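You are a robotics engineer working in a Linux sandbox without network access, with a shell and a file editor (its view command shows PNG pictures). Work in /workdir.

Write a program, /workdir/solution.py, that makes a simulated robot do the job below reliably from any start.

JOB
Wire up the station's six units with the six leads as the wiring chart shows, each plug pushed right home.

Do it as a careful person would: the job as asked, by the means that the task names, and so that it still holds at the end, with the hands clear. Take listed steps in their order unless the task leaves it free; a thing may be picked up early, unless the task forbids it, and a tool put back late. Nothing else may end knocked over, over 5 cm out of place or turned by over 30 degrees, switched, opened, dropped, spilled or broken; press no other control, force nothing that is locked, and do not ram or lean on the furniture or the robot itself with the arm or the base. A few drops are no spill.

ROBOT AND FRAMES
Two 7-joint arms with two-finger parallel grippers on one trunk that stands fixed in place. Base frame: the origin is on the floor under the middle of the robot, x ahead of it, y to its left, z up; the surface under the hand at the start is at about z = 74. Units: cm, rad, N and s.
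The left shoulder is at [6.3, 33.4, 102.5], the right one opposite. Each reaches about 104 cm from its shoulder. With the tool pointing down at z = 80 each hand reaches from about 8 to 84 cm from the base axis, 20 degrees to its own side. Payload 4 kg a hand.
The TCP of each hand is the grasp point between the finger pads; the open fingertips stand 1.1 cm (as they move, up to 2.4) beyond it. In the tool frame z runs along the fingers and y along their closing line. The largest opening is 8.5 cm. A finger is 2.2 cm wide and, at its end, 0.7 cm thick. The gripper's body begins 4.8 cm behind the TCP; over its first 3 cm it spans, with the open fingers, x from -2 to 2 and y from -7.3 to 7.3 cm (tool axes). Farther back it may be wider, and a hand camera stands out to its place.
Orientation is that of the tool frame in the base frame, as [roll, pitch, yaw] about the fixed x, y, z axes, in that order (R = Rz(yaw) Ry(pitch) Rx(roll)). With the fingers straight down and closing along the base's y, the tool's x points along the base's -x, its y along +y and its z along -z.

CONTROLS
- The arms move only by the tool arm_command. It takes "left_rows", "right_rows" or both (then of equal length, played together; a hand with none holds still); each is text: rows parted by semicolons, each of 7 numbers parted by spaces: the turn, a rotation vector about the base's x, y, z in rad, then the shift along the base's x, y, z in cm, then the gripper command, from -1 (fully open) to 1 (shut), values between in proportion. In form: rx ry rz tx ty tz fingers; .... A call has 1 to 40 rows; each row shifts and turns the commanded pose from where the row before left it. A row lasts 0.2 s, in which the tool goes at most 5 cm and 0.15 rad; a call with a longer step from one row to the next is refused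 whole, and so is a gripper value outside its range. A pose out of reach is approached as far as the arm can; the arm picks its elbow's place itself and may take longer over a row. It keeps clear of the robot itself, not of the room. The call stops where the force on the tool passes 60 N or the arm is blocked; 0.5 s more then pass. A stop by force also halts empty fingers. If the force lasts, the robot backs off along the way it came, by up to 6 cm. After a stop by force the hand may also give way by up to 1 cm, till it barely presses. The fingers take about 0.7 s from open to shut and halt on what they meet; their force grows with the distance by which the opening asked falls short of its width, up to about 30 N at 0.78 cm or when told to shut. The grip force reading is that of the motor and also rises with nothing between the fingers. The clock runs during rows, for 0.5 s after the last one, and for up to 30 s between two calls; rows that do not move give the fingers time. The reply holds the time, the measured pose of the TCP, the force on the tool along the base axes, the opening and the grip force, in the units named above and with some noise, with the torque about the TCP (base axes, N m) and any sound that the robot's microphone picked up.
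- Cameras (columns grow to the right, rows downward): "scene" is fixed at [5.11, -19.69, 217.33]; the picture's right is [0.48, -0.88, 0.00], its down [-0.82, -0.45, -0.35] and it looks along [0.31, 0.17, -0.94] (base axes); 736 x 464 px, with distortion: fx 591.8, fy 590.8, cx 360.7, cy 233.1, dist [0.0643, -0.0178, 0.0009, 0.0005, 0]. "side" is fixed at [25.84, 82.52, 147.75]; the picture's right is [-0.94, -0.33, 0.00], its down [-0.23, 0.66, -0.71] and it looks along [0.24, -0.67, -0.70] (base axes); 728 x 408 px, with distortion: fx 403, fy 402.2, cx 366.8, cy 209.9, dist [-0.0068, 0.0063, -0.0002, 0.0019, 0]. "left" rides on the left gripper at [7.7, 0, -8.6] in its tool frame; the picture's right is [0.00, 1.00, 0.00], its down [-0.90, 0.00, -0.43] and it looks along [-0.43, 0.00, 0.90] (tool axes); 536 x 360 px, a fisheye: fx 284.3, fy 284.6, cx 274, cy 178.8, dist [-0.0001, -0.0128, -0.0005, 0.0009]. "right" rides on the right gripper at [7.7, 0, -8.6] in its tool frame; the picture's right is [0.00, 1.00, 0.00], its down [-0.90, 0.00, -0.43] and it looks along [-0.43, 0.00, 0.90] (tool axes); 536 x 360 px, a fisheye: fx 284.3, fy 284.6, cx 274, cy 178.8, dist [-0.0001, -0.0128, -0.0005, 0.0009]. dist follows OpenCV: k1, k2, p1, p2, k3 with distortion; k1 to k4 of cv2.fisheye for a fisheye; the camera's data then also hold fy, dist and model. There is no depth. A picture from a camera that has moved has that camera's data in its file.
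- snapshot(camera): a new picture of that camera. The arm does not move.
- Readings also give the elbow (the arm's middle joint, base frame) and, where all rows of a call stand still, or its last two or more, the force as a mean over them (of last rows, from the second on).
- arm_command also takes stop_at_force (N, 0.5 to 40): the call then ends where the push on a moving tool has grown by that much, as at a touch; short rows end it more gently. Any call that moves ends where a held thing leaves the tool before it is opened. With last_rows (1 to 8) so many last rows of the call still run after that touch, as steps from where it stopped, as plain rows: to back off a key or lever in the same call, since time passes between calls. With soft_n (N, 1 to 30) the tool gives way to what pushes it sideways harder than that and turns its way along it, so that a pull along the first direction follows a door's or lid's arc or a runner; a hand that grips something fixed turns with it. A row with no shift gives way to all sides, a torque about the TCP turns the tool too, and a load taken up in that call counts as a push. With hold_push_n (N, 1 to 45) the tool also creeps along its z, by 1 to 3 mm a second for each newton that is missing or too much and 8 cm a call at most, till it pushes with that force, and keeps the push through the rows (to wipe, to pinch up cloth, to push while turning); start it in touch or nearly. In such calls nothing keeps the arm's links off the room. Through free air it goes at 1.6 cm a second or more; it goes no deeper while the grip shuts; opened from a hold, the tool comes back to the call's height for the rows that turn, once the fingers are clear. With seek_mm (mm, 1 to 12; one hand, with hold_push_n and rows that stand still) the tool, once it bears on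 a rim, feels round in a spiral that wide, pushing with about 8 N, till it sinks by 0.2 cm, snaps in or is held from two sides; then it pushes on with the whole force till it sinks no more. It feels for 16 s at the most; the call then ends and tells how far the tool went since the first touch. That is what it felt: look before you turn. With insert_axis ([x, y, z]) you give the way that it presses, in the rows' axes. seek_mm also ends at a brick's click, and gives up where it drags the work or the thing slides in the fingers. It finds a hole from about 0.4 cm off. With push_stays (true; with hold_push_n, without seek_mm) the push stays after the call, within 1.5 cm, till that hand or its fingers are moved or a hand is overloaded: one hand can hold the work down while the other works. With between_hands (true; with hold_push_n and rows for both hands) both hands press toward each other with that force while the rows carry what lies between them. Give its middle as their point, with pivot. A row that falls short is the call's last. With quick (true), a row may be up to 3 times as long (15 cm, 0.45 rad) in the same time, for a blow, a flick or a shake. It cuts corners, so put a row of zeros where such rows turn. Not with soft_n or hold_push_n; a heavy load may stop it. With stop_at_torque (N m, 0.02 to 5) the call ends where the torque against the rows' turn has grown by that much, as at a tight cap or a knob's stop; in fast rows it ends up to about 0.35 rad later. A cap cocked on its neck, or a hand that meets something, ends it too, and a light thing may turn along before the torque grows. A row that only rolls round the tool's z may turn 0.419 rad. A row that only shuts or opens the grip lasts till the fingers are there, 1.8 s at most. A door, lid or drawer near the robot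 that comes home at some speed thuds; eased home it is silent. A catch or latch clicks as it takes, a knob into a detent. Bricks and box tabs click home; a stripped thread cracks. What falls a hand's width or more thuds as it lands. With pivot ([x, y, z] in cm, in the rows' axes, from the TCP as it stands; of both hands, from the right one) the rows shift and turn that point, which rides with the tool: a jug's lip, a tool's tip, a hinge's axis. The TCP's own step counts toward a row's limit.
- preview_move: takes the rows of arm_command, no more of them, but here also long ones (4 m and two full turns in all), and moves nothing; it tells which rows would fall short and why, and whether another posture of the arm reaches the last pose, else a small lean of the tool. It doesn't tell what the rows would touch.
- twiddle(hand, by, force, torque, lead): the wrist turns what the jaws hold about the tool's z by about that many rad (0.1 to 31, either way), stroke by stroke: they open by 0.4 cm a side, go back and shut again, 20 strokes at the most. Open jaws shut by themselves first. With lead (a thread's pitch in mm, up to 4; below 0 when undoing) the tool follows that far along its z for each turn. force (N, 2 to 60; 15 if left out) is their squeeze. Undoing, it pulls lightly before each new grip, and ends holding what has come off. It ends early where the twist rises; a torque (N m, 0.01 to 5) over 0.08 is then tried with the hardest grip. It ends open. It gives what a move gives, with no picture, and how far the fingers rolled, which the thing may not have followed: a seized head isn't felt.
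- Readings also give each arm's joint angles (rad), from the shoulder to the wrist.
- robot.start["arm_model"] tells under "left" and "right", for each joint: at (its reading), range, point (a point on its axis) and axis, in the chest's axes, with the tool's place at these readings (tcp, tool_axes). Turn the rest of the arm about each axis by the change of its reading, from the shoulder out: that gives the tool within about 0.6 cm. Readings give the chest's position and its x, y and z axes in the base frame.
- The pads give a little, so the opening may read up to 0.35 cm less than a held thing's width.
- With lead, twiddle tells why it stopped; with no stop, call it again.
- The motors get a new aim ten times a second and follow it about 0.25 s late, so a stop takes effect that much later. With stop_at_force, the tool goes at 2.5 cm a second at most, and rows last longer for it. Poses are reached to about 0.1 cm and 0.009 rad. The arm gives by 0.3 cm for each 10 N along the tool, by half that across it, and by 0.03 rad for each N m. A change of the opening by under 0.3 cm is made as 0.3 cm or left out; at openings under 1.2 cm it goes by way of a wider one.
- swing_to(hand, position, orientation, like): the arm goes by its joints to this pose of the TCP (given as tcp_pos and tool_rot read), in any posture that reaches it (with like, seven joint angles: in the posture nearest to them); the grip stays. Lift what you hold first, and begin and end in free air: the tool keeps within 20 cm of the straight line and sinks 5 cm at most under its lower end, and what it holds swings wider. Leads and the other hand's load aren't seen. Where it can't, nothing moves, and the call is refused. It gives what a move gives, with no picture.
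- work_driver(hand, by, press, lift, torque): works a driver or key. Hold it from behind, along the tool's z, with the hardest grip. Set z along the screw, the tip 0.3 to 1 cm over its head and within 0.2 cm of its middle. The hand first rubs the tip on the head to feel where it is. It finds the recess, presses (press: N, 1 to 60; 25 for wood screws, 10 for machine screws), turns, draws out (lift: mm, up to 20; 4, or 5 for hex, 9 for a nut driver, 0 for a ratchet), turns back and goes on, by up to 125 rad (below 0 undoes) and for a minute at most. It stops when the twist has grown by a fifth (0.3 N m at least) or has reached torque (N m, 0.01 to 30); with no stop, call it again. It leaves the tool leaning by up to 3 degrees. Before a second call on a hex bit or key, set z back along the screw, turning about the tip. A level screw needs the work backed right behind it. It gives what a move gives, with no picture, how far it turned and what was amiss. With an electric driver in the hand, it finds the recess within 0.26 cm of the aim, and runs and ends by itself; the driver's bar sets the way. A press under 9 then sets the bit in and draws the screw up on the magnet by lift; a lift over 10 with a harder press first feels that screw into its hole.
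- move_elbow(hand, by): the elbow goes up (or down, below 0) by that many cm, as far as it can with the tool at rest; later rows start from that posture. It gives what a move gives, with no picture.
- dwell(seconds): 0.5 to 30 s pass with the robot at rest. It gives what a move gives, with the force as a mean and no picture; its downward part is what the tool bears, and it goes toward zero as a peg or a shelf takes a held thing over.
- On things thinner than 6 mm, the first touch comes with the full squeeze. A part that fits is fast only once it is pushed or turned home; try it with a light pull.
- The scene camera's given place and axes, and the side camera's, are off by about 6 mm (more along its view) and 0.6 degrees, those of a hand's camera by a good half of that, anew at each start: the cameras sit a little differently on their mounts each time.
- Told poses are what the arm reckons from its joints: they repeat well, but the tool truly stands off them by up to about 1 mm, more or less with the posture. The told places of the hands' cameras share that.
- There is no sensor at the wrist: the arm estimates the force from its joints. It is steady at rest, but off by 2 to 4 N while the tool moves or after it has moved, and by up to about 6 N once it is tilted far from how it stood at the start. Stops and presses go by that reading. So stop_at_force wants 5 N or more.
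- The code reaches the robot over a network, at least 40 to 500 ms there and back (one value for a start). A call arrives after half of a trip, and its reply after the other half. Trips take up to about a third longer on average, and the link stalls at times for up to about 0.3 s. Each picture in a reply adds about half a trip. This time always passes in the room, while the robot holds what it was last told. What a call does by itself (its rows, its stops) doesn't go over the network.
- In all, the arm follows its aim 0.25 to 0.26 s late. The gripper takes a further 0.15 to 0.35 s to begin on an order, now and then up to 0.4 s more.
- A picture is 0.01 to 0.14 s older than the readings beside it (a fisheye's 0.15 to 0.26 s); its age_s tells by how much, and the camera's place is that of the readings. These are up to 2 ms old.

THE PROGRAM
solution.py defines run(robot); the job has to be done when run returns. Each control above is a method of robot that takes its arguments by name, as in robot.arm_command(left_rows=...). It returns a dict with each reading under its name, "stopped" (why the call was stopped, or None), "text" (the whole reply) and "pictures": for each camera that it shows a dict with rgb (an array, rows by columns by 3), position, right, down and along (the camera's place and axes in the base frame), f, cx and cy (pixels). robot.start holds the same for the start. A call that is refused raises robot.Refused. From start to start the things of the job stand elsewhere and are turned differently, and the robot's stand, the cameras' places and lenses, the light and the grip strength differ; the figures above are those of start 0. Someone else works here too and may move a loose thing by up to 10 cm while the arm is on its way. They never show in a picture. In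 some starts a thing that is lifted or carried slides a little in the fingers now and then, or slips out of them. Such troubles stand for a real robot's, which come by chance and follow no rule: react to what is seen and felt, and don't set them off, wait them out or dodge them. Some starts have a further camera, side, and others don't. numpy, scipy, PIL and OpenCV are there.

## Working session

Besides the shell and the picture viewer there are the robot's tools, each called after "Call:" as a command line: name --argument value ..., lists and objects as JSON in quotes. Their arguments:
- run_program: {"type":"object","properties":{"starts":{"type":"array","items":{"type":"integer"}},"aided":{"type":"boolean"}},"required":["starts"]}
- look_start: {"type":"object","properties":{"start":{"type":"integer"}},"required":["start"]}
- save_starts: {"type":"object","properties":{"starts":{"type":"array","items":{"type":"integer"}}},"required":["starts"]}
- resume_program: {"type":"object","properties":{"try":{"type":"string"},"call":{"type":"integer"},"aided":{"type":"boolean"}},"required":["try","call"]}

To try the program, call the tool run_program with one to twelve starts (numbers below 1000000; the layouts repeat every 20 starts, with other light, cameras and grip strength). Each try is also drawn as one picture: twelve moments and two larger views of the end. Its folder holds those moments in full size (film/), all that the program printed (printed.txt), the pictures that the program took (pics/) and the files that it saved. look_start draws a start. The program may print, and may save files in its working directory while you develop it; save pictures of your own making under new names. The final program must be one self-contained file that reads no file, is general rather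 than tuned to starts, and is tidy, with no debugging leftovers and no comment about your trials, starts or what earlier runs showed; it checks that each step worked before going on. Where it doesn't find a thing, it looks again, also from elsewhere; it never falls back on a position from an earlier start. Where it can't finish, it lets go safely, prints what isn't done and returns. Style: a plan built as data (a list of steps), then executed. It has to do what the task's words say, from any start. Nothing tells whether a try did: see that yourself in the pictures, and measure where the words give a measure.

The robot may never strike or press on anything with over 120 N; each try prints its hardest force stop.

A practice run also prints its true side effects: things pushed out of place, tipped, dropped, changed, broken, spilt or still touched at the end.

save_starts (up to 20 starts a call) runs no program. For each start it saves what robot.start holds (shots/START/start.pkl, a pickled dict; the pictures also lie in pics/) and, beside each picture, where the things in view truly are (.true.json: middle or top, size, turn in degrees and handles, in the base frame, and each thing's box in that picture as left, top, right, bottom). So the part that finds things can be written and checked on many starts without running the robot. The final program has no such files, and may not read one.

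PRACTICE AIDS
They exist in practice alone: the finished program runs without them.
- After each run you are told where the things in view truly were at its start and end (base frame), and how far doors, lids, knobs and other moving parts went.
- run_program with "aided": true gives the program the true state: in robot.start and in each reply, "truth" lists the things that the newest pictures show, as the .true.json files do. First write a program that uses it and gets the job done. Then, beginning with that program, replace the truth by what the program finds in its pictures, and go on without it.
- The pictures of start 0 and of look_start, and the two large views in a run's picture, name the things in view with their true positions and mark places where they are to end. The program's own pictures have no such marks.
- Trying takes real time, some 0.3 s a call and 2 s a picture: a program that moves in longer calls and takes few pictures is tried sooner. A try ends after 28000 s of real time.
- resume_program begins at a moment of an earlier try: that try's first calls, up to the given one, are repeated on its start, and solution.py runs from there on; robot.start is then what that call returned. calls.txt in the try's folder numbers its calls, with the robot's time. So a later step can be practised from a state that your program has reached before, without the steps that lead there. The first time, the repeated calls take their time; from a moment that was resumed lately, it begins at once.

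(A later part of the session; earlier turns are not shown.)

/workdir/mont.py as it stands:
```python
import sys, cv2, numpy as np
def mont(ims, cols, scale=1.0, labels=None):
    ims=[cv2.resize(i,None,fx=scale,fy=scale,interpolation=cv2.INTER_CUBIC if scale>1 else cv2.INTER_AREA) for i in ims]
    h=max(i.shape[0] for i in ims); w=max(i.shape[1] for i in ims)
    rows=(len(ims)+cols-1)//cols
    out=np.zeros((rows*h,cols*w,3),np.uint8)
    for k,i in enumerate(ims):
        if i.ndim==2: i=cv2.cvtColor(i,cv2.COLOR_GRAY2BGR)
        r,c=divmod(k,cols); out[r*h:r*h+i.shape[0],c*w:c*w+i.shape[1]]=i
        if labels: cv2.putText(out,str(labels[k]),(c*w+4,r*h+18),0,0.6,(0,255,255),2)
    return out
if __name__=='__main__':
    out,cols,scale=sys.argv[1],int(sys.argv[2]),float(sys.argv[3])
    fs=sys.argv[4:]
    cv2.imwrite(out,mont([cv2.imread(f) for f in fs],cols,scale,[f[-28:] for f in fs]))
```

Call:
run_program --starts '[22,25,28,29,30,31,34,35,36,39,23,21]' --aided false

```text
start 22: the program ran to its end; ended at 1217 s after 836 calls; force stops 0; side effects: none; picture: runs/010_start22/film.png
truly, at the start (base frame, cm): yellow lead middle [45.4, 15.8, 74.4]; yellow plug middle [45.2, 31.5, 74.8], turned -5.0 degrees; yellow plug middle [46.4, 0.0, 74.7], turned -177.0 degrees; white lead middle [42.0, 23.8, 74.4]; white plug middle [41.1, 39.9, 74.7], turned 5.0 degrees; white plug middle [43.6, 7.7, 74.7], turned -173.0 degrees; red lead middle [33.7, 18.5, 74.2]; red plug middle [35.0, 34.3, 74.6], turned -4.0 degrees; red plug middle [32.8, 2.4, 74.6], turned 176.0 degrees; green lead middle [47.9, -19.1, 74.2]; green plug middle [51.7, -3.6, 74.5], turned -14.0 degrees; green plug middle [44.0, -34.6, 74.5], turned 166.0 degrees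; orange lead middle [37.1, -17.8, 74.2]; orange plug middle [39.6, -2.0, 74.6], turned -9.0 degrees; orange plug middle [34.6, -33.6, 74.6], turned 171.0 degrees; black lead middle [39.5, -30.0, 74.3]
truly, at the end (base frame, cm): yellow lead middle [47.4, 34.3, 76.1]; yellow plug middle [55.5, 36.6, 78.0], turned -91.0 degrees; yellow plug middle [55.5, 26.5, 78.0], turned -90.0 degrees; white lead middle [47.0, 14.6, 76.9]; white plug middle [55.5, 18.5, 78.0], turned -90.0 degrees; white plug middle [55.5, 9.3, 78.0], turned -90.0 degrees; red lead middle [47.0, -1.4, 76.8]; red plug middle [55.3, 5.0, 78.1], turned -90.0 degrees; red plug middle [55.3, -8.7, 78.0], turned -90.0 degrees; green lead middle [48.8, -10.8, 76.9]; green plug middle [55.2, 0.7, 78.0], turned -90.0 degrees; green plug middle [55.3, -22.5, 78.0], turned -91.0 degrees; orange lead middle [48.2, -22.7, 76.3]; orange plug middle [55.3, -13.3, 78.0], turned -89.0 degrees; orange plug middle [55.3, -26.5, 78.0], turned -90.0 degrees; black lead middle [46.9, -34.7, 76.8]
w> w> y+ y~ y~ y~ y+ w+ w~ !( plug lies on its side) w@ !( plug lies on its side) w@ !( plug lies on its side) w@ !( plug lies on its side) w@ !( plug lies on its side) w@ !( plug lies on its side) w@ !( plug lies on its side) w@ Could not connect the white lead: the plug lies on its side.
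g+ g+ o+ o+ b+ b+ r+ r+ amiss ['white'] !(plug stands on an edge) !(ingers shut on nothing) w+ All twelve plugs are in.
t 1217.4

start 25: the program ran to its end; ended at 921 s after 547 calls; force stops 0; side effects: none; picture: runs/010_start25/film.png
truly, at the start (base frame, cm): yellow lead middle [44.3, 1.4, 74.3]; yellow plug middle [48.0, 17.2, 74.7], turned -13.0 degrees; yellow plug middle [40.5, -14.4, 74.7], turned 167.0 degrees; white lead middle [34.8, 13.8, 74.3]; white plug middle [32.3, 29.9, 74.7], turned 10.0 degrees; white plug middle [37.7, -2.2, 74.7], turned -170.0 degrees; red lead middle [40.2, 21.0, 74.2]; red plug middle [39.7, 36.8, 74.6], turned 2.0 degrees; red plug middle [41.1, 4.9, 74.6], turned -178.0 degrees; green lead middle [51.6, -32.5, 74.2]; green plug middle [53.7, -16.8, 74.5], turned -8.0 degrees; green plug middle [49.4, -48.4, 74.5], turned 172.0 degrees; orange lead middle [44.2, -32.8, 74.2]; orange plug middle [49.4, -17.7, 74.6], turned -19.0 degrees; orange plug middle [39.1, -47.9, 74.6], turned 161.0 degrees; black lead middle [30.9, -31.2, 74.2]
truly, at the end (base frame, cm): yellow lead middle [46.9, 22.8, 76.7]; yellow plug middle [55.5, 26.5, 78.0], turned -90.0 degrees; yellow plug middle [55.5, 16.5, 78.0], turned -90.0 degrees; white lead middle [47.0, 4.9, 76.7]; white plug middle [55.5, 8.5, 78.0], turned -91.0 degrees; white plug middle [55.5, -0.7, 78.0], turned -89.0 degrees; red lead middle [46.8, -11.9, 77.1]; red plug middle [55.3, -5.0, 78.0], turned 91.0 degrees; red plug middle [55.3, -18.7, 78.0], turned 90.0 degrees; green lead middle [48.9, -20.8, 76.8]; green plug middle [55.2, -9.3, 78.0], turned -90.0 degrees; green plug middle [55.2, -32.5, 78.0], turned -91.0 degrees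; orange lead middle [47.1, -31.3, 76.5]; orange plug middle [55.2, -23.3, 77.9], turned -90.0 degrees; orange plug middle [55.3, -36.5, 78.0], turned -90.0 degrees; black lead middle [46.7, -46.9, 76.6]
r> y+ y+ w+ w+ o> g+ g+ o+ o+ b+ b+ r~ r~ r~ r~ r~ r+ r+ All twelve plugs are in.
t 921.0

start 28: the program ran to its end; ended at 817 s after 457 calls; force stops 0; side effects: none; picture: runs/010_start28/film.png
truly, at the start (base frame, cm): yellow lead middle [53.9, 26.7, 74.3]; yellow plug middle [50.5, 42.7, 74.7], turned 12.0 degrees; yellow plug middle [57.4, 10.9, 74.7], turned -168.0 degrees; white lead middle [41.7, 19.0, 74.3]; white plug middle [41.4, 35.2, 74.7], turned 2.0 degrees; white plug middle [42.3, 2.7, 74.7], turned -178.0 degrees; red lead middle [40.2, 30.6, 74.6]; red plug middle [45.7, 45.3, 74.6], turned -17.0 degrees; red plug middle [36.2, 14.8, 74.6], turned 163.0 degrees; green lead middle [55.5, -12.3, 74.2]; green plug middle [55.9, 3.6, 74.5], turned -2.0 degrees; green plug middle [54.9, -28.3, 74.5], turned 178.0 degrees; orange lead middle [44.7, -24.5, 74.2]; orange plug middle [44.1, -8.5, 74.6], turned 2.0 degrees; orange plug middle [45.4, -40.5, 74.6], turned -178.0 degrees; black lead middle [39.1, -17.0, 74.2]
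truly, at the end (base frame, cm): yellow lead middle [52.0, 32.8, 76.4]; yellow plug middle [60.6, 36.5, 78.0], turned -90.0 degrees; yellow plug middle [60.6, 26.5, 78.0], turned -90.0 degrees; white lead middle [52.0, 14.9, 76.5]; white plug middle [60.5, 18.5, 78.0], turned -90.0 degrees; white plug middle [60.5, 9.3, 78.0], turned -89.0 degrees; red lead middle [51.9, -1.3, 77.0]; red plug middle [60.3, 5.0, 78.0], turned -90.0 degrees; red plug middle [60.3, -8.7, 78.0], turned -90.0 degrees; green lead middle [53.8, -10.9, 76.9]; green plug middle [60.2, 0.7, 78.0], turned -89.0 degrees; green plug middle [60.2, -22.5, 78.0], turned -90.0 degrees; orange lead middle [52.1, -21.2, 76.5]; orange plug middle [60.3, -13.3, 78.0], turned -90.0 degrees; orange plug middle [60.3, -26.5, 77.9], turned -89.0 degrees; black lead middle [51.7, -37.0, 76.7]
y+ y+ w+ !(he plug does not go in) w+ g+ g+ !(lead caught or slipped) o+ o+ b+ b+ r+ r+ All twelve plugs are in.
t 817.0

start 29: the program ran to its end; ended at 609 s after 383 calls; force stops 0; side effects: none; picture: runs/010_start29/film.png
truly, at the start (base frame, cm): yellow lead middle [59.3, 7.6, 74.3]; yellow plug middle [60.4, 23.9, 74.7], turned -4.0 degrees; yellow plug middle [58.2, -8.6, 74.7], turned 176.0 degrees; white lead middle [48.9, 9.9, 74.3]; white plug middle [45.9, 25.8, 74.7], turned 11.0 degrees; white plug middle [52.3, -6.0, 74.7], turned -169.0 degrees; red lead middle [45.2, -2.6, 74.2]; red plug middle [45.2, 13.3, 74.6], turned 1.0 degrees; red plug middle [45.7, -18.7, 74.6], turned -179.0 degrees; green lead middle [59.6, -41.3, 74.2]; green plug middle [57.0, -25.6, 74.5], turned 9.0 degrees; green plug middle [62.1, -57.1, 74.5], turned -171.0 degrees; orange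 lead middle [50.9, -37.3, 74.2]; orange plug middle [49.1, -21.4, 74.6], turned 7.0 degrees; orange plug middle [52.8, -53.1, 74.6], turned -173.0 degrees; black lead middle [48.5, -45.0, 74.2]
truly, at the end (base frame, cm): yellow lead middle [56.9, 17.8, 76.5]; yellow plug middle [65.5, 21.5, 78.0], turned -90.0 degrees; yellow plug middle [65.5, 11.5, 78.0], turned -90.0 degrees; white lead middle [57.0, -0.3, 76.7]; white plug middle [65.5, 3.5, 78.0], turned -90.0 degrees; white plug middle [65.6, -5.7, 78.0], turned -90.0 degrees; red lead middle [57.0, -16.4, 76.6]; red plug middle [65.3, -10.0, 78.0], turned -90.0 degrees; red plug middle [65.3, -23.7, 78.0], turned -90.0 degrees; green lead middle [58.8, -25.8, 76.9]; green plug middle [65.3, -14.3, 78.0], turned -90.0 degrees; green plug middle [65.3, -37.5, 78.0], turned -90.0 degrees; orange lead middle [57.1, -36.2, 76.7]; orange plug middle [65.3, -28.3, 78.0], turned -90.0 degrees; orange plug middle [65.3, -41.5, 78.0], turned -90.0 degrees; black lead middle [56.8, -52.1, 76.6]
y+ y+ w+ w+ g+ g+ o+ o+ b+ b+ r+ r+ All twelve plugs are in.
t 608.5

start 30: the program ran to its end; ended at 826 s after 460 calls; force stops 0; side effects: none; picture: runs/010_start30/film.png
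truly, at the start (base frame, cm): yellow lead middle [57.9, 19.7, 74.5]; yellow plug middle [62.4, 35.0, 74.7], turned -9.0 degrees; yellow plug middle [57.1, 3.0, 74.7], turned 171.0 degrees; white lead middle [55.4, 10.7, 74.3]; white plug middle [58.8, 26.6, 74.7], turned -11.0 degrees; white plug middle [52.4, -5.3, 74.7], turned 169.0 degrees; red lead middle [36.0, 9.0, 74.2]; red plug middle [37.2, 24.9, 74.6], turned -3.0 degrees; red plug middle [35.3, -7.0, 74.6], turned 177.0 degrees; green lead middle [57.6, -40.4, 74.2]; green plug middle [57.3, -24.5, 74.5], turned 1.0 degrees; green plug middle [57.7, -56.4, 74.5], turned -179.0 degrees; orange lead middle [41.8, -35.6, 74.4]; orange plug middle [41.1, -19.8, 74.6], turned -2.0 degrees; orange plug middle [40.2, -51.8, 74.6], turned 178.0 degrees; black lead middle [43.6, -28.7, 74.2]
truly, at the end (base frame, cm): yellow lead middle [52.0, 23.5, 77.0]; yellow plug middle [60.5, 26.5, 78.1], turned -90.0 degrees; yellow plug middle [60.4, 16.5, 78.1], turned -91.0 degrees; white lead middle [51.9, 4.5, 76.5]; white plug middle [60.5, 8.5, 78.0], turned -90.0 degrees; white plug middle [60.5, -0.7, 78.0], turned -90.0 degrees; red lead middle [52.0, -11.4, 76.7]; red plug middle [60.3, -5.0, 78.0], turned -90.0 degrees; red plug middle [60.3, -18.7, 78.0], turned -90.0 degrees; green lead middle [53.8, -20.9, 76.8]; green plug middle [60.2, -9.3, 78.0], turned -90.0 degrees; green plug middle [60.3, -32.5, 78.0], turned -91.0 degrees; orange lead middle [52.0, -28.9, 76.6]; orange plug middle [60.3, -23.3, 78.0], turned 90.0 degrees; orange plug middle [60.3, -36.5, 78.0], turned 90.0 degrees; black lead middle [51.7, -47.0, 76.7]
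w> y+ y+ w+ w+ g+ g+ b> o+ o~ o+ b+ b+ r+ r+ All twelve plugs are in.
t 825.7

start 31: the program ran to its end; ended at 681 s after 406 calls; force stops 0; side effects: none; picture: runs/010_start31/film.png
truly, at the start (base frame, cm): yellow lead middle [63.2, 9.2, 74.3]; yellow plug middle [63.5, 25.5, 74.7], turned -1.0 degrees; yellow plug middle [62.9, -7.0, 74.7], turned 179.0 degrees; white lead middle [61.3, -2.4, 74.3]; white plug middle [66.7, 12.9, 74.7], turned -18.0 degrees; white plug middle [56.7, -18.0, 74.7], turned 162.0 degrees; red lead middle [47.3, 10.2, 74.2]; red plug middle [49.3, 26.0, 74.6], turned -7.0 degrees; red plug middle [45.5, -5.8, 74.6], turned 173.0 degrees; green lead middle [64.8, -31.0, 74.2]; green plug middle [65.0, -15.1, 74.5], turned -1.0 degrees; green plug middle [64.4, -47.0, 74.5], turned 179.0 degrees; orange lead middle [52.4, -40.9, 74.2]; orange plug middle [57.5, -25.7, 74.6], turned -19.0 degrees; orange plug middle [47.3, -56.0, 74.6], turned 162.0 degrees; black lead middle [53.3, -34.9, 74.4]
truly, at the end (base frame, cm): yellow lead middle [61.9, 17.8, 76.5]; yellow plug middle [70.5, 21.5, 78.0], turned -90.0 degrees; yellow plug middle [70.5, 11.5, 78.0], turned -90.0 degrees; white lead middle [62.1, -0.2, 76.9]; white plug middle [70.5, 3.5, 78.0], turned -90.0 degrees; white plug middle [70.6, -5.7, 78.0], turned -90.0 degrees; red lead middle [62.0, -16.4, 76.6]; red plug middle [70.3, -10.0, 78.0], turned -90.0 degrees; red plug middle [70.3, -23.7, 78.0], turned -90.0 degrees; green lead middle [63.8, -25.8, 76.9]; green plug middle [70.3, -14.3, 78.0], turned -90.0 degrees; green plug middle [70.3, -37.5, 78.0], turned -90.0 degrees; orange lead middle [62.5, -36.9, 76.5]; orange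 plug middle [70.3, -28.3, 78.0], turned -89.0 degrees; orange plug middle [70.3, -41.5, 78.0], turned -90.0 degrees; black lead middle [62.4, -47.8, 76.5]
w> y+ y+ w+ w+ g+ g+ o+ o+ b+ b+ r+ r+ All twelve plugs are in.
t 681.1

start 34: the program ran to its end; ended at 690 s after 378 calls; force stops 0; side effects: none; picture: runs/010_start34/film.png
truly, at the start (base frame, cm): yellow lead middle [45.2, 25.8, 74.3]; yellow plug middle [46.1, 42.0, 74.7], turned -3.0 degrees; yellow plug middle [44.3, 9.6, 74.7], turned 177.0 degrees; white lead middle [38.1, 22.5, 74.3]; white plug middle [37.3, 38.7, 74.7], turned 3.0 degrees; white plug middle [39.3, 6.3, 74.7], turned -177.0 degrees; red lead middle [31.9, 25.0, 74.2]; red plug middle [32.6, 40.9, 74.6], turned -2.0 degrees; red plug middle [31.6, 8.9, 74.6], turned 178.0 degrees; green lead middle [50.7, -20.9, 74.2]; green plug middle [49.5, -5.1, 74.5], turned 4.0 degrees; green plug middle [51.9, -36.9, 74.5], turned -176.0 degrees; orange lead middle [40.2, -18.1, 74.2]; orange plug middle [43.5, -2.5, 74.6], turned -12.0 degrees; orange plug middle [37.0, -33.8, 74.6], turned 168.0 degrees; black lead middle [34.7, -29.7, 74.2]
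truly, at the end (base frame, cm): yellow lead middle [46.9, 32.8, 76.5]; yellow plug middle [55.5, 36.5, 78.0], turned -90.0 degrees; yellow plug middle [55.6, 26.5, 78.0], turned -90.0 degrees; white lead middle [47.0, 14.6, 76.7]; white plug middle [55.5, 18.5, 78.0], turned -90.0 degrees; white plug middle [55.5, 9.3, 78.0], turned -90.0 degrees; red lead middle [47.0, -1.5, 76.7]; red plug middle [55.3, 5.0, 78.0], turned -90.0 degrees; red plug middle [55.3, -8.7, 78.0], turned -90.0 degrees; green lead middle [48.8, -10.8, 77.1]; green plug middle [55.2, 0.7, 78.0], turned -89.0 degrees; green plug middle [55.2, -22.5, 78.0], turned -90.0 degrees; orange lead middle [47.1, -21.3, 76.8]; orange plug middle [55.3, -13.3, 78.0], turned -90.0 degrees; orange plug middle [55.3, -26.5, 78.0], turned -90.0 degrees; black lead middle [46.7, -37.0, 76.6]
y+ y+ w+ w+ g+ g+ o+ o+ b+ b+ r+ r+ All twelve plugs are in.
t 689.5

start 35: the program ran to its end; ended at 786 s after 433 calls; force stops 0; side effects: none; picture: runs/010_start35/film.png
truly, at the start (base frame, cm): yellow lead middle [64.6, 16.0, 74.3]; yellow plug middle [66.0, 32.3, 74.7], turned -4.0 degrees; yellow plug middle [63.2, -0.1, 74.7], turned 175.0 degrees; white lead middle [52.6, 18.7, 74.3]; white plug middle [52.9, 34.9, 74.7], turned -1.0 degrees; white plug middle [52.6, 2.4, 74.7], turned 179.0 degrees; red lead middle [44.1, 26.8, 74.2]; red plug middle [45.1, 42.7, 74.6], turned -3.0 degrees; red plug middle [43.4, 10.8, 74.6], turned 177.0 degrees; green lead middle [53.9, -21.0, 74.2]; green plug middle [53.7, -5.1, 74.5], turned 0.0 degrees; green plug middle [53.9, -37.0, 74.5], turned -180.0 degrees; orange lead middle [49.2, -27.2, 74.2]; orange plug middle [49.1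, -11.2, 74.6], turned 0.0 degrees; orange plug middle [49.3, -43.2, 74.6], turned -180.0 degrees; black lead middle [43.1, -20.1, 74.2]
truly, at the end (base frame, cm): yellow lead middle [56.9, 32.7, 76.4]; yellow plug middle [65.6, 36.5, 78.0], turned -90.0 degrees; yellow plug middle [65.6, 26.5, 78.0], turned -90.0 degrees; white lead middle [57.0, 14.6, 76.6]; white plug middle [65.5, 18.5, 78.0], turned -90.0 degrees; white plug middle [65.6, 9.3, 78.0], turned -90.0 degrees; red lead middle [57.1, -1.6, 76.5]; red plug middle [65.3, 5.0, 78.0], turned -90.0 degrees; red plug middle [65.3, -8.7, 77.9], turned -90.0 degrees; green lead middle [58.8, -10.8, 77.0]; green plug middle [65.2, 0.7, 78.0], turned -90.0 degrees; green plug middle [65.2, -22.5, 78.0], turned -90.0 degrees; orange lead middle [57.1, -21.2, 76.7]; orange plug middle [65.3, -13.3, 78.0], turned -90.0 degrees; orange plug middle [65.3, -26.5, 78.0], turned -90.0 degrees; black lead middle [56.7, -37.0, 76.6]
w> y~ y+ y+ w+ w+ g+ g+ o+ o+ b+ b+ r+ r+ All twelve plugs are in.
t 785.6

start 36: the program ran to its end; ended at 764 s after 410 calls; force stops 0; side effects: none; picture: runs/010_start36/film.png
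truly, at the start (base frame, cm): yellow lead middle [51.0, 18.7, 74.3]; yellow plug middle [48.2, 34.7, 74.7], turned 10.0 degrees; yellow plug middle [53.8, 2.7, 74.7], turned -170.0 degrees; white lead middle [46.7, 9.6, 74.3]; white plug middle [41.8, 25.0, 74.7], turned 18.0 degrees; white plug middle [52.0, -5.8, 74.7], turned -162.0 degrees; red lead middle [38.4, 20.9, 74.2]; red plug middle [39.8, 36.7, 74.6], turned -4.0 degrees; red plug middle [37.4, 4.9, 74.6], turned 176.0 degrees; green lead middle [55.6, -30.8, 74.2]; green plug middle [53.5, -15.0, 74.5], turned 7.0 degrees; green plug middle [57.6, -46.6, 74.5], turned -173.0 degrees; orange lead middle [50.7, -26.6, 74.2]; orange plug middle [47.8, -10.9, 74.6], turned 11.0 degrees; orange plug middle [53.7, -42.3, 74.6], turned -169.0 degrees; black lead middle [42.6, -35.9, 74.2]
truly, at the end (base frame, cm): yellow lead middle [51.9, 27.8, 76.6]; yellow plug middle [60.5, 31.5, 78.0], turned -90.0 degrees; yellow plug middle [60.5, 21.5, 78.0], turned -90.0 degrees; white lead middle [52.0, 9.6, 76.7]; white plug middle [60.5, 13.5, 78.0], turned -90.0 degrees; white plug middle [60.5, 4.3, 78.0], turned -90.0 degrees; red lead middle [52.0, -6.4, 76.8]; red plug middle [60.3, 0.0, 78.0], turned -89.0 degrees; red plug middle [60.3, -13.7, 78.0], turned -90.0 degrees; green lead middle [53.8, -15.8, 77.1]; green plug middle [60.2, -4.3, 78.0], turned -89.0 degrees; green plug middle [60.3, -27.5, 78.0], turned -90.0 degrees; orange lead middle [52.1, -26.2, 76.9]; orange plug middle [60.3, -18.3, 78.0], turned -90.0 degrees; orange plug middle [60.3, -31.5, 78.0], turned -90.0 degrees; black lead middle [51.7, -41.9, 76.6]
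y+ y+ w+ w+ o> g+ g+ o+ o+ b+ b+ r+ r+ All twelve plugs are in.
t 763.9

start 39: the program ran to its end; ended at 782 s after 442 calls; force stops 0; side effects: none; picture: runs/010_start39/film.png
truly, at the start (base frame, cm): yellow lead middle [67.7, 24.8, 74.3]; yellow plug middle [73.5, 40.0, 74.7], turned -21.0 degrees; yellow plug middle [62.0, 9.7, 74.7], turned 159.0 degrees; white lead middle [53.7, 8.6, 74.3]; white plug middle [53.5, 24.8, 74.7], turned 1.0 degrees; white plug middle [54.1, -7.7, 74.7], turned -179.0 degrees; red lead middle [46.2, 20.2, 74.2]; red plug middle [48.0, 35.9, 74.6], turned -6.0 degrees; red plug middle [44.7, 4.2, 74.6], turned 174.0 degrees; green lead middle [64.9, -21.1, 74.2]; green plug middle [68.4, -5.6, 74.5], turned -13.0 degrees; green plug middle [61.3, -36.7, 74.5], turned 167.0 degrees; orange lead middle [51.8, -29.1, 74.2]; orange plug middle [49.3, -13.3, 74.6], turned 9.0 degrees; orange plug middle [54.3, -44.8, 74.6], turned -170.0 degrees; black lead middle [52.1, -23.0, 74.5]
truly, at the end (base frame, cm): yellow lead middle [61.9, 27.9, 76.7]; yellow plug middle [70.5, 31.5, 78.0], turned -90.0 degrees; yellow plug middle [70.5, 21.5, 78.0], turned -90.0 degrees; white lead middle [62.0, 9.6, 76.8]; white plug middle [70.5, 13.5, 78.0], turned -90.0 degrees; white plug middle [70.5, 4.3, 78.0], turned -90.0 degrees; red lead middle [62.0, -6.5, 76.7]; red plug middle [70.3, 0.0, 78.0], turned -90.0 degrees; red plug middle [70.3, -13.7, 78.0], turned -90.0 degrees; green lead middle [63.7, -16.0, 77.1]; green plug middle [70.2, -4.4, 78.1], turned -88.0 degrees; green plug middle [70.3, -27.5, 78.0], turned -91.0 degrees; orange lead middle [62.3, -26.5, 76.8]; orange plug middle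 [70.3, -18.3, 78.0], turned -89.0 degrees; orange plug middle [70.3, -31.5, 78.0], turned -90.0 degrees; black lead middle [62.6, -42.4, 77.3]
y~ y+ y+ w+ w+ g+ g+ o+ o+ b+ b~ b+ r+ r+ All twelve plugs are in.
t 781.6

start 23: the program ran to its end; ended at 778 s after 408 calls; force stops 0; side effects: none; picture: runs/010_start23/film.png
truly, at the start (base frame, cm): yellow lead middle [64.6, 22.4, 74.3]; yellow plug middle [68.7, 38.1, 74.7], turned -15.0 degrees; yellow plug middle [60.5, 6.7, 74.7], turned 165.0 degrees; white lead middle [49.8, 16.6, 74.3]; white plug middle [53.7, 32.4, 74.7], turned -13.0 degrees; white plug middle [46.2, 0.7, 74.7], turned 167.0 degrees; red lead middle [47.8, 27.0, 74.2]; red plug middle [50.4, 42.7, 74.6], turned -9.0 degrees; red plug middle [45.6, 11.1, 74.6], turned 171.0 degrees; green lead middle [62.2, -22.1, 74.2]; green plug middle [59.8, -6.4, 74.5], turned 9.0 degrees; green plug middle [64.6, -37.9, 74.5], turned -171.0 degrees; orange lead middle [66.2, -33.6, 74.5]; orange plug middle [68.7, -17.6, 74.6], turned -5.0 degrees; orange plug middle [65.6, -49.4, 74.6], turned 175.0 degrees; black lead middle [48.9, -23.0, 74.2]
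truly, at the end (base frame, cm): yellow lead middle [61.9, 32.9, 76.6]; yellow plug middle [70.5, 36.5, 78.0], turned -90.0 degrees; yellow plug middle [70.5, 26.5, 78.0], turned -90.0 degrees; white lead middle [62.0, 14.6, 76.7]; white plug middle [70.5, 18.5, 78.0], turned -90.0 degrees; white plug middle [70.5, 9.3, 78.0], turned -90.0 degrees; red lead middle [62.0, -1.4, 76.6]; red plug middle [70.3, 5.0, 78.0], turned -90.0 degrees; red plug middle [70.3, -8.7, 78.0], turned -90.0 degrees; green lead middle [64.0, -10.8, 76.8]; green plug middle [70.2, 0.7, 78.0], turned -90.0 degrees; green plug middle [70.3, -22.5, 78.0], turned -90.0 degrees; orange lead middle [63.2, -18.0, 77.1]; orange plug middle [70.3, -13.3, 78.0], turned -90.0 degrees; orange plug middle [70.3, -26.5, 78.0], turned -90.0 degrees; black lead middle [61.7, -36.9, 76.5]
y+ y+ w+ w+ o> g+ g+ o+ o+ b+ b+ r+ r+ All twelve plugs are in.
t 777.9

start 21: the program ran to its end; ended at 784 s after 412 calls; force stops 0; side effects: none; picture: runs/010_start21/film.png
truly, at the start (base frame, cm): yellow lead middle [65.2, 19.3, 74.3]; yellow plug middle [67.7, 35.3, 74.7], turned -6.0 degrees; yellow plug middle [64.5, 2.9, 74.7], turned 174.0 degrees; white lead middle [47.2, 6.2, 74.3]; white plug middle [47.7, 22.4, 74.7], turned -4.0 degrees; white plug middle [45.7, -10.0, 74.7], turned 176.0 degrees; red lead middle [43.9, 16.8, 74.2]; red plug middle [43.0, 32.6, 74.6], turned 4.0 degrees; red plug middle [45.2, 0.8, 74.6], turned -176.0 degrees; green lead middle [59.9, -29.9, 74.2]; green plug middle [61.6, -14.1, 74.5], turned -7.0 degrees; green plug middle [58.0, -45.8, 74.5], turned 173.0 degrees; orange lead middle [45.8, -20.3, 74.2]; orange plug middle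 [40.9, -5.3, 74.6], turned 18.0 degrees; orange plug middle [50.7, -35.4, 74.6], turned -164.0 degrees; black lead middle [45.0, -34.1, 74.4]
truly, at the end (base frame, cm): yellow lead middle [56.9, 22.9, 76.7]; yellow plug middle [65.5, 26.5, 78.0], turned -90.0 degrees; yellow plug middle [65.5, 16.5, 78.1], turned -90.0 degrees; white lead middle [57.0, 5.0, 76.7]; white plug middle [65.5, 8.5, 78.0], turned -90.0 degrees; white plug middle [65.5, -0.7, 78.0], turned -90.0 degrees; red lead middle [57.0, -11.4, 76.8]; red plug middle [65.3, -5.0, 78.0], turned -90.0 degrees; red plug middle [65.3, -18.7, 78.0], turned -90.0 degrees; green lead middle [58.8, -20.9, 77.0]; green plug middle [65.2, -9.3, 78.0], turned -90.0 degrees; green plug middle [65.3, -32.5, 78.0], turned -90.0 degrees; orange lead middle [57.1, -31.4, 76.8]; orange plug middle [65.3, -23.3, 78.0], turned -90.0 degrees; orange plug middle [65.3, -36.5, 78.0], turned -90.0 degrees; black lead middle [56.7, -47.0, 76.6]
y+ y+ w+ w+ g+ g+ o+ o~ o+ b+ b+ r+ r+ All twelve plugs are in.
t 783.7
```

```bash
cd /workdir
cp -r src old/src_010; cat tr.py; grep -n -E "^(##|  [a-zA-Z]|   picture)" runs/010_start22/trace.txt | awk 'f||/## white/{f=1;print}' | cut -c1-170 | sed -n 1,150p
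```

```text
import sys,re,signal
signal.signal(signal.SIGPIPE, signal.SIG_DFL)
for f in sys.argv[1:]:
    print('=====',f)
    for l in open(f+'/trace.txt'):
        l=l.rstrip().replace('np.float64','')
        if l.startswith('t='):
            ex=l[l.index(' J ')+3:].split('] ',1)[1]
            ex=re.sub(r"'stops so far[^']*'(, )?","",ex)
            if ex not in ('[]',) and 'seek_mm' not in l: print('    ',l[:18],re.search(r'F \[[^]]*\]',l)[0],re.search(r'w [-\d.]+',l)[0],re.sub(r"; the commanded pose [^'\"]*.s line[^\"]*|; the commanded pose[^']*|stopped in | \(\w+ hand\)|on the tool changed by as much as was asked","",ex)[:110])
        elif 'picture' in l: print(l.split()[1][1:4],end=' ')
        else: print(re.sub(r' +',' ',l)[:150])
45:## white [([-13.2, 9.3], -1.42, 0.89), ([-15.7, 41.7], 1.63, 0.87)]
48:   picture p014_left_over.pkl
51:   picture p015_left_aside.pkl
52:  fit 0.84 0.84 
53:  cord left cost 0.38 open 1.8 [-13.5  12.4   2.4] yaw -1.49
58:  down [0.05 0.03 0.09]
60:   picture p016_left_shut.pkl
61:  width 0.63
64:  spot [-20.    9.3   0.7] yaw -1.65 room 3.2
67:   picture p017_left_tow.pkl
74:   picture p018_left_survey.pkl
75:   picture p019_right_survey.pkl
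76:#### room for yellow ['white']
77:## white [([-19.8, 8.5], -1.72, 0.89), ([-15.7, 40.6], 1.52, 0.88)]
80:   picture p020_left_over.pkl
83:   picture p021_left_aside.pkl
84:  fit 0.82 0.83 
85:  cord left cost 0.69 open 1.7 [-16.2  36.    2.4] yaw 1.67
90:  down [0.02 0.05 0.09]
92:   picture p022_left_shut.pkl
93:  width 0.33
96:  spot [-25.   44.2   0.7] yaw 1.80 room 3.4
99:   picture p023_left_tow.pkl
106:   picture p024_left_survey.pkl
107:   picture p025_right_survey.pkl
108:#### room for yellow []
111:   picture p026_left_survey.pkl
112:   picture p027_right_survey.pkl
113:## yellow [([-15.2, 38.0], 0.9, 0.91), ([-14.3, 9.2], -1.1, 0.9)]
116:   picture p028_left_over.pkl
119:   picture p029_left_aside.pkl
120:  fit 0.85 0.85 
121:  body left ('CAMERA', 'NET') cost 0.00 lean 0.0 open 2.9
125:  down [ 0.05 -0.08 -0.  ]
127:   picture p030_left_shut.pkl
128:  width 1.52
133:   picture p031_left_held.pkl
136:  seek True [ 0.15 -0.02  0.07]
142:   picture p032_left_seated.pkl
143:  seated ('CAMERA', 'NET') 0.95 [0.15 0.05 0.  ] 
146:   picture p033_left_survey.pkl
147:   picture p034_right_survey.pkl
148:## yellow [([-16.0, 14.1], -1.49, 0.9)]
151:   picture p035_left_over.pkl
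154:   picture p036_left_aside.pkl
155:  fit 0.85 0.85 
156:  cord left cost 6.63 open 2.8 [-16.6  19.7   2.3] yaw -1.62
160:  down [-0.01 -0.07  0.11]
162:   picture p037_left_shut.pkl
163:  width 0.37
166:  spot [-11.   19.1   0.7] yaw -1.33 room 3.5
169:   picture p038_left_tow.pkl
176:   picture p039_left_survey.pkl
177:   picture p040_right_survey.pkl
178:## yellow [([-10.3, 19.1], -0.98, 0.89)]
181:   picture p041_left_over.pkl
184:   picture p042_left_aside.pkl
185:  fit 0.86 0.86 
186:  cord left cost 7.97 open 2.8 [-13.3  25.5   2.5] yaw -1.14
190:  down [-0.06 -0.08  0.1 ]
192:   picture p043_left_shut.pkl
193:  width 0.33
196:  spot [-17.   20.1   0.7] yaw -1.35 room 3.5
199:   picture p044_left_tow.pkl
206:   picture p045_left_survey.pkl
207:   picture p046_right_survey.pkl
208:## yellow [([-14.5, 20.9], -0.93, 0.9)]
211:   picture p047_left_over.pkl
214:   picture p048_left_aside.pkl
215:  fit 0.86 0.86 
216:  cord left cost 7.18 open 4.8 [-16.6  24.2   2.1] yaw -1.76
220:  down [-0.11 -0.08  0.09]
222:   picture p049_left_shut.pkl
223:  width 0.59
226:  spot [-10.   21.8   0.7] yaw -0.68 room 3.5
229:   picture p050_left_tow.pkl
237:   picture p051_left_survey.pkl
238:   picture p052_right_survey.pkl
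239:## yellow [([-20.8, 21.9], -0.87, 0.89)]
242:   picture p053_left_over.pkl
245:   picture p054_left_aside.pkl
246:  fit 0.87 0.87 
247:  body left ('SWITCH', '1') cost 0.42 lean 0.0 open 2.9
252:  down [-0.    0.08 -0.  ]
254:   picture p055_left_shut.pkl
255:  width 1.48
260:   picture p056_left_held.pkl
263:  seek True [-0.01 -0.07  0.08]
269:   picture p057_left_seated.pkl
270:  seated ('SWITCH', '1') 0.94 [0.13 0.01 0.  ] 
273:   picture p058_left_survey.pkl
274:   picture p059_right_survey.pkl
275:#### room for white []
278:   picture p060_left_survey.pkl
279:   picture p061_right_survey.pkl
280:## white [([-12.4, 21.2], -1.45, 0.86), ([-27.1, 48.7], 2.41, 0.83)]
283:   picture p062_left_over.pkl
286:   picture p063_left_aside.pkl
287:  fit 0.84 0.83 
288:  body left ('INTERFACE', 'NET') cost 0.00 lean 0.0 open 2.9
292:  down [ 0.06 -0.02  0.01]
294:   picture p064_left_shut.pkl
295:  width 1.52
300:   picture p065_left_held.pkl
303:  seek True [ 0.04 -0.07  0.08]
309:   picture p066_left_seated.pkl
310:  seated ('INTERFACE', 'NET') 0.94 [ 0.09 -0.02  0.  ] 
313:   picture p067_left_survey.pkl
314:   picture p068_right_survey.pkl
315:## white [([-22.3, 33.0], 2.03, 0.88)]
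318:   picture p069_left_over.pkl
321:   picture p070_left_aside.pkl
322:  fit 0.81 0.82 
323:  cord left cost 1.91 open 2.0 [-19.1  25.1   2.4] yaw 1.48
327:  down [ 0.01 -0.03  0.1 ]
329:   picture p071_left_shut.pkl
330:  width 0.22
333:  spot [-13.   26.    0.7] yaw 1.70 room 3.5
336:   picture p072_left_tow.pkl
343:   picture p073_left_survey.pkl
344:   picture p074_right_survey.pkl
345:## white [([-9.1, 25.3], 0.56, 0.87)]
348:   picture p075_left_over.pkl
351:   picture p076_left_aside.pkl
352:  fit 0.86 0.86 
353:  body left ('SWITCH', '3') cost 0.00 lean 0.0 open 2.9
358:  down [0.03 0.04 0.03]
360:   picture p077_left_shut.pkl
361:  width 1.41
362:  SETBACK Setback('the plug lies on its side') 
368:   picture p078_left_survey.pkl
369:   picture p079_right_survey.pkl
370:## white [([-9.0, 25.4], 0.57, 0.87)]
373:   picture p080_left_over.pkl
376:   picture p081_left_aside.pkl
377:  fit 0.86 0.86 
381:  down [0.02 0.01 0.07]
383:   picture p082_left_shut.pkl
384:  width 0.78
388:   picture p083_left_rolled.pkl
394:   picture p084_left_survey.pkl
395:   picture p085_right_survey.pkl
396:## white [([-9.3, 26.2], 0.46, 0.88)]
399:   picture p086_left_over.pkl
402:   picture p087_left_aside.pkl
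403:  fit 0.84 0.84 
404:  body left ('SWITCH', '3') cost 0.00 lean 0.0 open 2.9
408:  down [ 0.06  0.04 -0.02]
410:   picture p088_left_shut.pkl
411:  width 1.41
```

View /workdir/runs/010_start22/film.png

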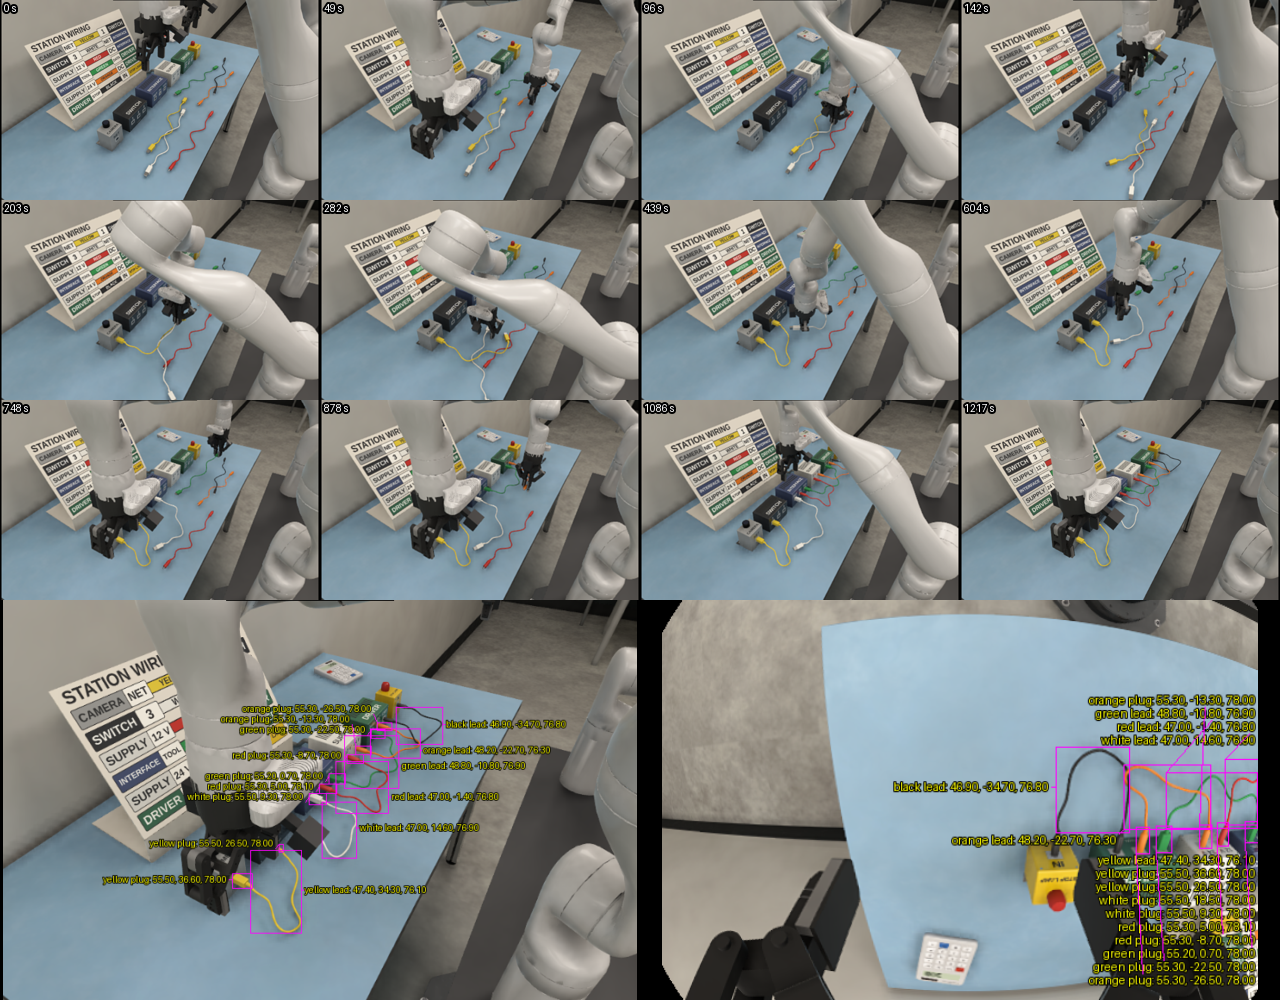

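```bash
cd /workdir && cat crop.py pv.py; sed -n 378,393p runs/010_start22/trace.txt | cut -c1-260; python3 tr.py runs/010_start22 | awk '/^.*## white/{c++} c>=6' | cut -c1-150 | head -60;  python3 tr.py runs/010_start22 | tail -32 | cut -c1-150
```

```text
# crop.py dir size n...: crops round the latest inspected plug, or the TCP for hand pictures
exec(open('sol.py').read())
import sys
d='runs/'+sys.argv[1]; R=int(sys.argv[2]); ims=[];names=[]
for n in map(int,sys.argv[3:]):
    f=glob.glob(d+'/p%03d_*.pkl'%n)[0]; v=load(f)
    if 'over' in f or 'aside' in f:
        k=max(int(g[-6:-3]) for g in glob.glob(d+'/plug*.pk') if int(g[-6:-3])<=n+1); c=v.pixel(pickle.load(open(d+'/plug%03d.pk'%k,'rb'))[0][1])
    elif 'seated' in f: c=v.pixel(v.place-21*Z+3*X)
    else: c=v.pixel(v.p['tcp']+2*v.p['tool'][:,2])
    c=c.astype(int); im=np.pad(v.p['rgb'],((R,R),(R,R),(0,0)))[c[1]:c[1]+2*R,c[0]:c[0]+2*R]
    ims.append(im[::-1,::-1,::-1].copy()); names.append(f.split('/')[-1][:-4])
cv2.imwrite('v.png',mont(ims,5,140/R,names))
import sys,pickle,cv2,glob
from mont import mont
out,cols,scale=sys.argv[1],int(sys.argv[2]),float(sys.argv[3])
fs=sys.argv[4:]
cv2.imwrite(out,mont([pickle.load(open(f,'rb'))['rgb'][::-1,::-1,::-1].copy() for f in fs],cols,scale,[f.split('/')[-1] for f in fs]))
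t=431.6 left n=6 d=[-0.24, -0.08, 0.6, -1.18, 7.9, 0.71] o=1.60  -> [45.28, 22.78, 88.86] [-2.892, -0.004, -2.536] F [0.2, 0.2, 0.1] T [0.06, 0.06, -0.09] w 1.55 gf 0.0 J [-0.5, 0.5, -0.9, 2.0, -2.8, -0.6, -1.2] []
t=433.3 left n=5 d=[-0.0, 0.0, 0.0, 0.0, -0.0, -7.0] o=1.60  -> [45.21, 22.76, 81.82] [-2.894, -0.003, -2.539] F [0.0, 0.1, -0.1] T [-0.02, -0.04, -0.05] w 1.55 gf 0.0 J [-0.4, 0.6, -0.7, 2.1, -2.6, -0.4, -1.3] []
t=435.9 left n=10 d=[-0.0, 0.0, 0.0, 0.0, -0.0, -5.0] o=1.60 {'stop_at_force': 7} -> [45.23, 22.74, 76.87] [-2.894, -0.003, -2.539] F [-0.8, -0.1, 1.9] T [0.09, -0.05, 0.17] w 1.55 gf 0.0 J [-0.3, 0.7, -0.5, 2.2, -2.5, -0.2, -1.3] []
  down [0.02 0.01 0.07]
t=437.1 left n=1 d=[0.0, 0.0, 0.0, 0.0, 0.0, 0.0] o=0.00  -> [45.23, 22.74, 76.88] [-2.894, -0.003, -2.537] F [-0.3, -0.7, 2.8] T [0.18, -0.03, 0.12] w 0.78 gf 41.7 J [-0.3, 0.7, -0.5, 2.2, -2.5, -0.2, -1.3] []
   picture p082_left_shut.pkl
  width 0.78
t=438.9 left n=3 d=[-0.0, 0.0, 0.0, 0.0, -0.0, 2.5] o=0.00 {'stop_at_force': 7} -> [45.23, 22.74, 79.35] [-2.894, -0.003, -2.537] F [0.8, -0.8, 0.9] T [0.19, 0.1, -0.09] w 0.78 gf 41.8 J [-0.3, 0.7, -0.6, 2.1, -2.5, -0.3, -1.3] []
t=441.5 left n=9 d=[0.91, 0.62, 0.0, 1.24, -1.79, -0.87] o=0.00 {'stop_at_force': 7} -> [46.48, 20.92, 78.44] [2.287, 0.0, -2.536] F [4.2, 1.7, -0.1] T [-0.03, 0.49, 0.52] w 0.78 gf 41.7 J [0.4, 1.2, -0.3, 1.1, -2.6, -1.7, -1.4] []
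t=442.9 left n=4 d=[-0.0, -0.0, 0.0, 0.0, -0.0, -1.5] o=0.00 {'stop_at_force': 7} -> [46.52, 20.93, 76.92] [2.288, 0.0, -2.534] F [3.2, 1.3, -1.0] T [0.1, 0.42, 0.58] w 0.78 gf 41.8 J [0.4, 1.2, -0.3, 1.1, -2.6, -1.7, -1.4] []
   picture p083_left_rolled.pkl
t=444.3 left n=1 d=[0.0, 0.0, 0.0, 0.0, 0.0, 0.0] o=1.60  -> [46.52, 20.93, 76.92] [2.288, 0.0, -2.534] F [3.4, 1.3, -0.9] T [0.08, 0.43, 0.59] w 1.63 gf 0.1 J [0.4, 1.2, -0.3, 1.1, -2.6, -1.7, -1.4] []
t=445.7 left n=4 d=[0.0, 0.0, 0.0, 1.28, -1.86, 1.98] o=1.60  -> [47.75, 19.08, 78.91] [2.29, 0.0, -2.534] F [4.9, 1.4, -0.9] T [0.06, 0.61, 0.46] w 1.63 gf 0.1 J [0.4, 1.2, -0.3, 1.0, -2.6, -1.8, -1.4] []
t=447.0 left n=3 d=[0.0, 0.0, 0.0, 0.0, 0.0, 11.08] o=1.60  -> [47.76, 19.15, 89.98] [2.293, 0.0, -2.536] F [3.4, 2.2, 1.4] T [-0.14, 0.17, 0.39] w 1.63 gf 0.1 J [0.4, 1.1, -0.3, 1.0, -2.6, -2.0, -1.3] []
t=449.4 left n=9 d=[-0.84, -0.21, -0.54, -5.74, 3.41, 11.03] o=8.50  -> [42.03, 22.56, 101.01] [3.14, -0.052, -3.14] F [1.8, -1.4, -0.6] T [0.23, 0.21, -0.06] w 8.51 gf 0.1 J [-0.3, 0.3, -0.8, 1.7, -2.9, -1.3, -0.5] []
t=449.4 right n=9 d=[-0.0, 0.05, 0.0, 2.01, 26.49, -2.98] o=8.50  -> [41.95, -25.48, 101.15] [-3.14, -0.047, -3.14] F [0.2, -0.6, -1.0] T [0.03, 0.01, -0.14] w 8.51 gf 0.0 J [-0.7, 0.5, -1.3, 1.7, -2.7, -1.3, -0.7] []
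078 079 ## white [([-9.0, 25.4], 0.57, 0.87)]
080 081  fit 0.86 0.86
 down [0.02 0.01 0.07]
082  width 0.78
083 084 085 ## white [([-9.3, 26.2], 0.46, 0.88)]
086 087  fit 0.84 0.84
 body left ('SWITCH', '3') cost 0.00 lean 0.0 open 2.9
 down [ 0.06 0.04 -0.02]
088  width 1.41
 SETBACK Setback('the plug lies on its side')
089 090 ## white [([-9.4, 26.3], 0.47, 0.88)]
091 092  fit 0.85 0.85
 down [-0.04 0.04 -0.03]
093  width 0.78
     t=486.9 left n=9 d F [5.0, 0.9, 0.6] w 0.78 ["row 9: the force "]
094 095 096 ## white [([-9.8, 27.1], 0.52, 0.88)]
097 098  fit 0.85 0.85
 body left ('SWITCH', '3') cost 0.00 lean 0.0 open 2.9
 down [-0. -0.07 -0.03]
099  width 1.41
 SETBACK Setback('the plug lies on its side')
100 101 ## white [([-9.9, 27.1], 0.54, 0.88)]
102 103  fit 0.86 0.86
 down [ 0.03 -0.04 -0.06]
104  width 0.78
105 106 107 ## white [([-10.4, 28.1], 0.62, 0.87)]
108 109  fit 0.88 0.88
 body left ('SWITCH', '3') cost 0.00 lean 0.0 open 2.9
 down [-0.03 -0.01 -0.07]
110  width 1.41
 SETBACK Setback('the plug lies on its side')
111 112 ## white [([-10.5, 28.1], 0.63, 0.88)]
113 114  fit 0.88 0.88
 down [-0.05 0.08 0.01]
115  width 0.78
116 117 118 ## white [([-11.5, 29.3], 0.73, 0.89)]
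119 120  fit 0.89 0.89
 body left ('SWITCH', '3') cost 0.00 lean 0.0 open 2.9
 down [-0.04 0.01 -0.08]
121  width 1.41
 SETBACK Setback('the plug lies on its side')
122 123 ## white [([-11.6, 29.4], 0.73, 0.88)]
124 125  fit 0.89 0.89
     t=618.9 left n=11  F [0.9, 0.0, 1.3] w 1.59 ["row 11: the force "]
 down [-0.01 0.01 -0.04]
126  width 0.7
127 128 129 ## white [([-12.4, 30.3], 0.87, 0.89)]
130 131  fit 0.90 0.90
 body left ('SWITCH', '3') cost 0.00 lean 0.0 open 2.9
 down [-0.08 0.02 -0. ]
132  width 1.41
 SETBACK Setback('the plug lies on its side')
133 134 ## white [([-12.4, 30.3], 0.88, 0.89)]
135 136  fit 0.89 0.89
 down [ 0.01 0.01 -0.04]
137  width 0.78
138 139 140 ## white [([-13.5, 31.1], 0.99, 0.87)]
141 142  fit 0.88 0.88
 body left ('SWITCH', '3') cost 0.00 lean 0.0 open 2.9
 down [ 0.08 -0. -0.01]
224  seated ('STOP LAMP', 'IN') 0.65 [0.16 0.05 0. ]
225 226 ## white [([-13.7, 31.1], 1.17, 0.86)]
227 228  fit 0.81 0.84
 body left ('SWITCH', '3') cost 0.00 lean 0.0 open 2.9
 down [ 0.04 -0.02 0.03]
229  width 2.0
 SETBACK Setback('the plug stands on an edge')
230 231 ## white [([-13.7, 31.2], 1.19, 0.86)]
232 233  fit 0.82 0.84
 body left ('SWITCH', '3') cost 1.05 lean 0.5 open 2.9
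 down [-0.09 -0.03 0.09]
234  width 0.0
 SETBACK Setback('the fingers shut on nothing')
235 236 ## white [([-14.0, 31.3], 1.22, 0.85)]
237 238  fit 0.88 0.88
 body left ('SWITCH', '3') cost 0.00 lean 0.0 open 2.9
 down [-0.04 -0.04 0.04]
239  width 1.52
240  seek True [ 0.28 -0.09 0.14]
241  seated ('SWITCH', '3') 0.94 [ 0.11 -0.02 0. ]
242  seated ('CAMERA', 'NET') 0.95 [0.12 0.06 0. ]
243  seated ('SWITCH', '1') 0.94 [0.12 0.02 0. ]
244  seated ('SWITCH', '3') 0.94 [0.19 0.04 0. ]
245  seated ('INTERFACE', 'NET') 0.93 [ 0.12 -0.06 0. ]
246  seated ('SUPPLY', '12 V') 0.95 [0.22 0.02 0. ]
247  seated ('INTERFACE', 'DC') 0.93 [0.18 0.01 0. ]
248  seated ('INTERFACE', 'TOOL') 0.94 [ 0.13 -0.03 0. ]
249  seated ('DRIVER', 'DATA') 0.95 [0.07 0.04 0. ]
250  seated ('SUPPLY', '24 V') 0.95 [ 0.22 -0. 0. ]
251  seated ('DRIVER', 'DC') 0.93 [0.15 0.1 0. ]
252  seated ('DRIVER', 'STOP') 0.59 [0.16 0.06 0. ]
253  seated ('STOP LAMP', 'IN') 0.67 [0.11 0.04 0. ]
```

```bash
cd /workdir && python3 crop.py 010_start22 60 69 71 72 75 76 77 82 83 86 87 93 94 97 98 227 228 229 234 237 239
```

```text
(no output)
```

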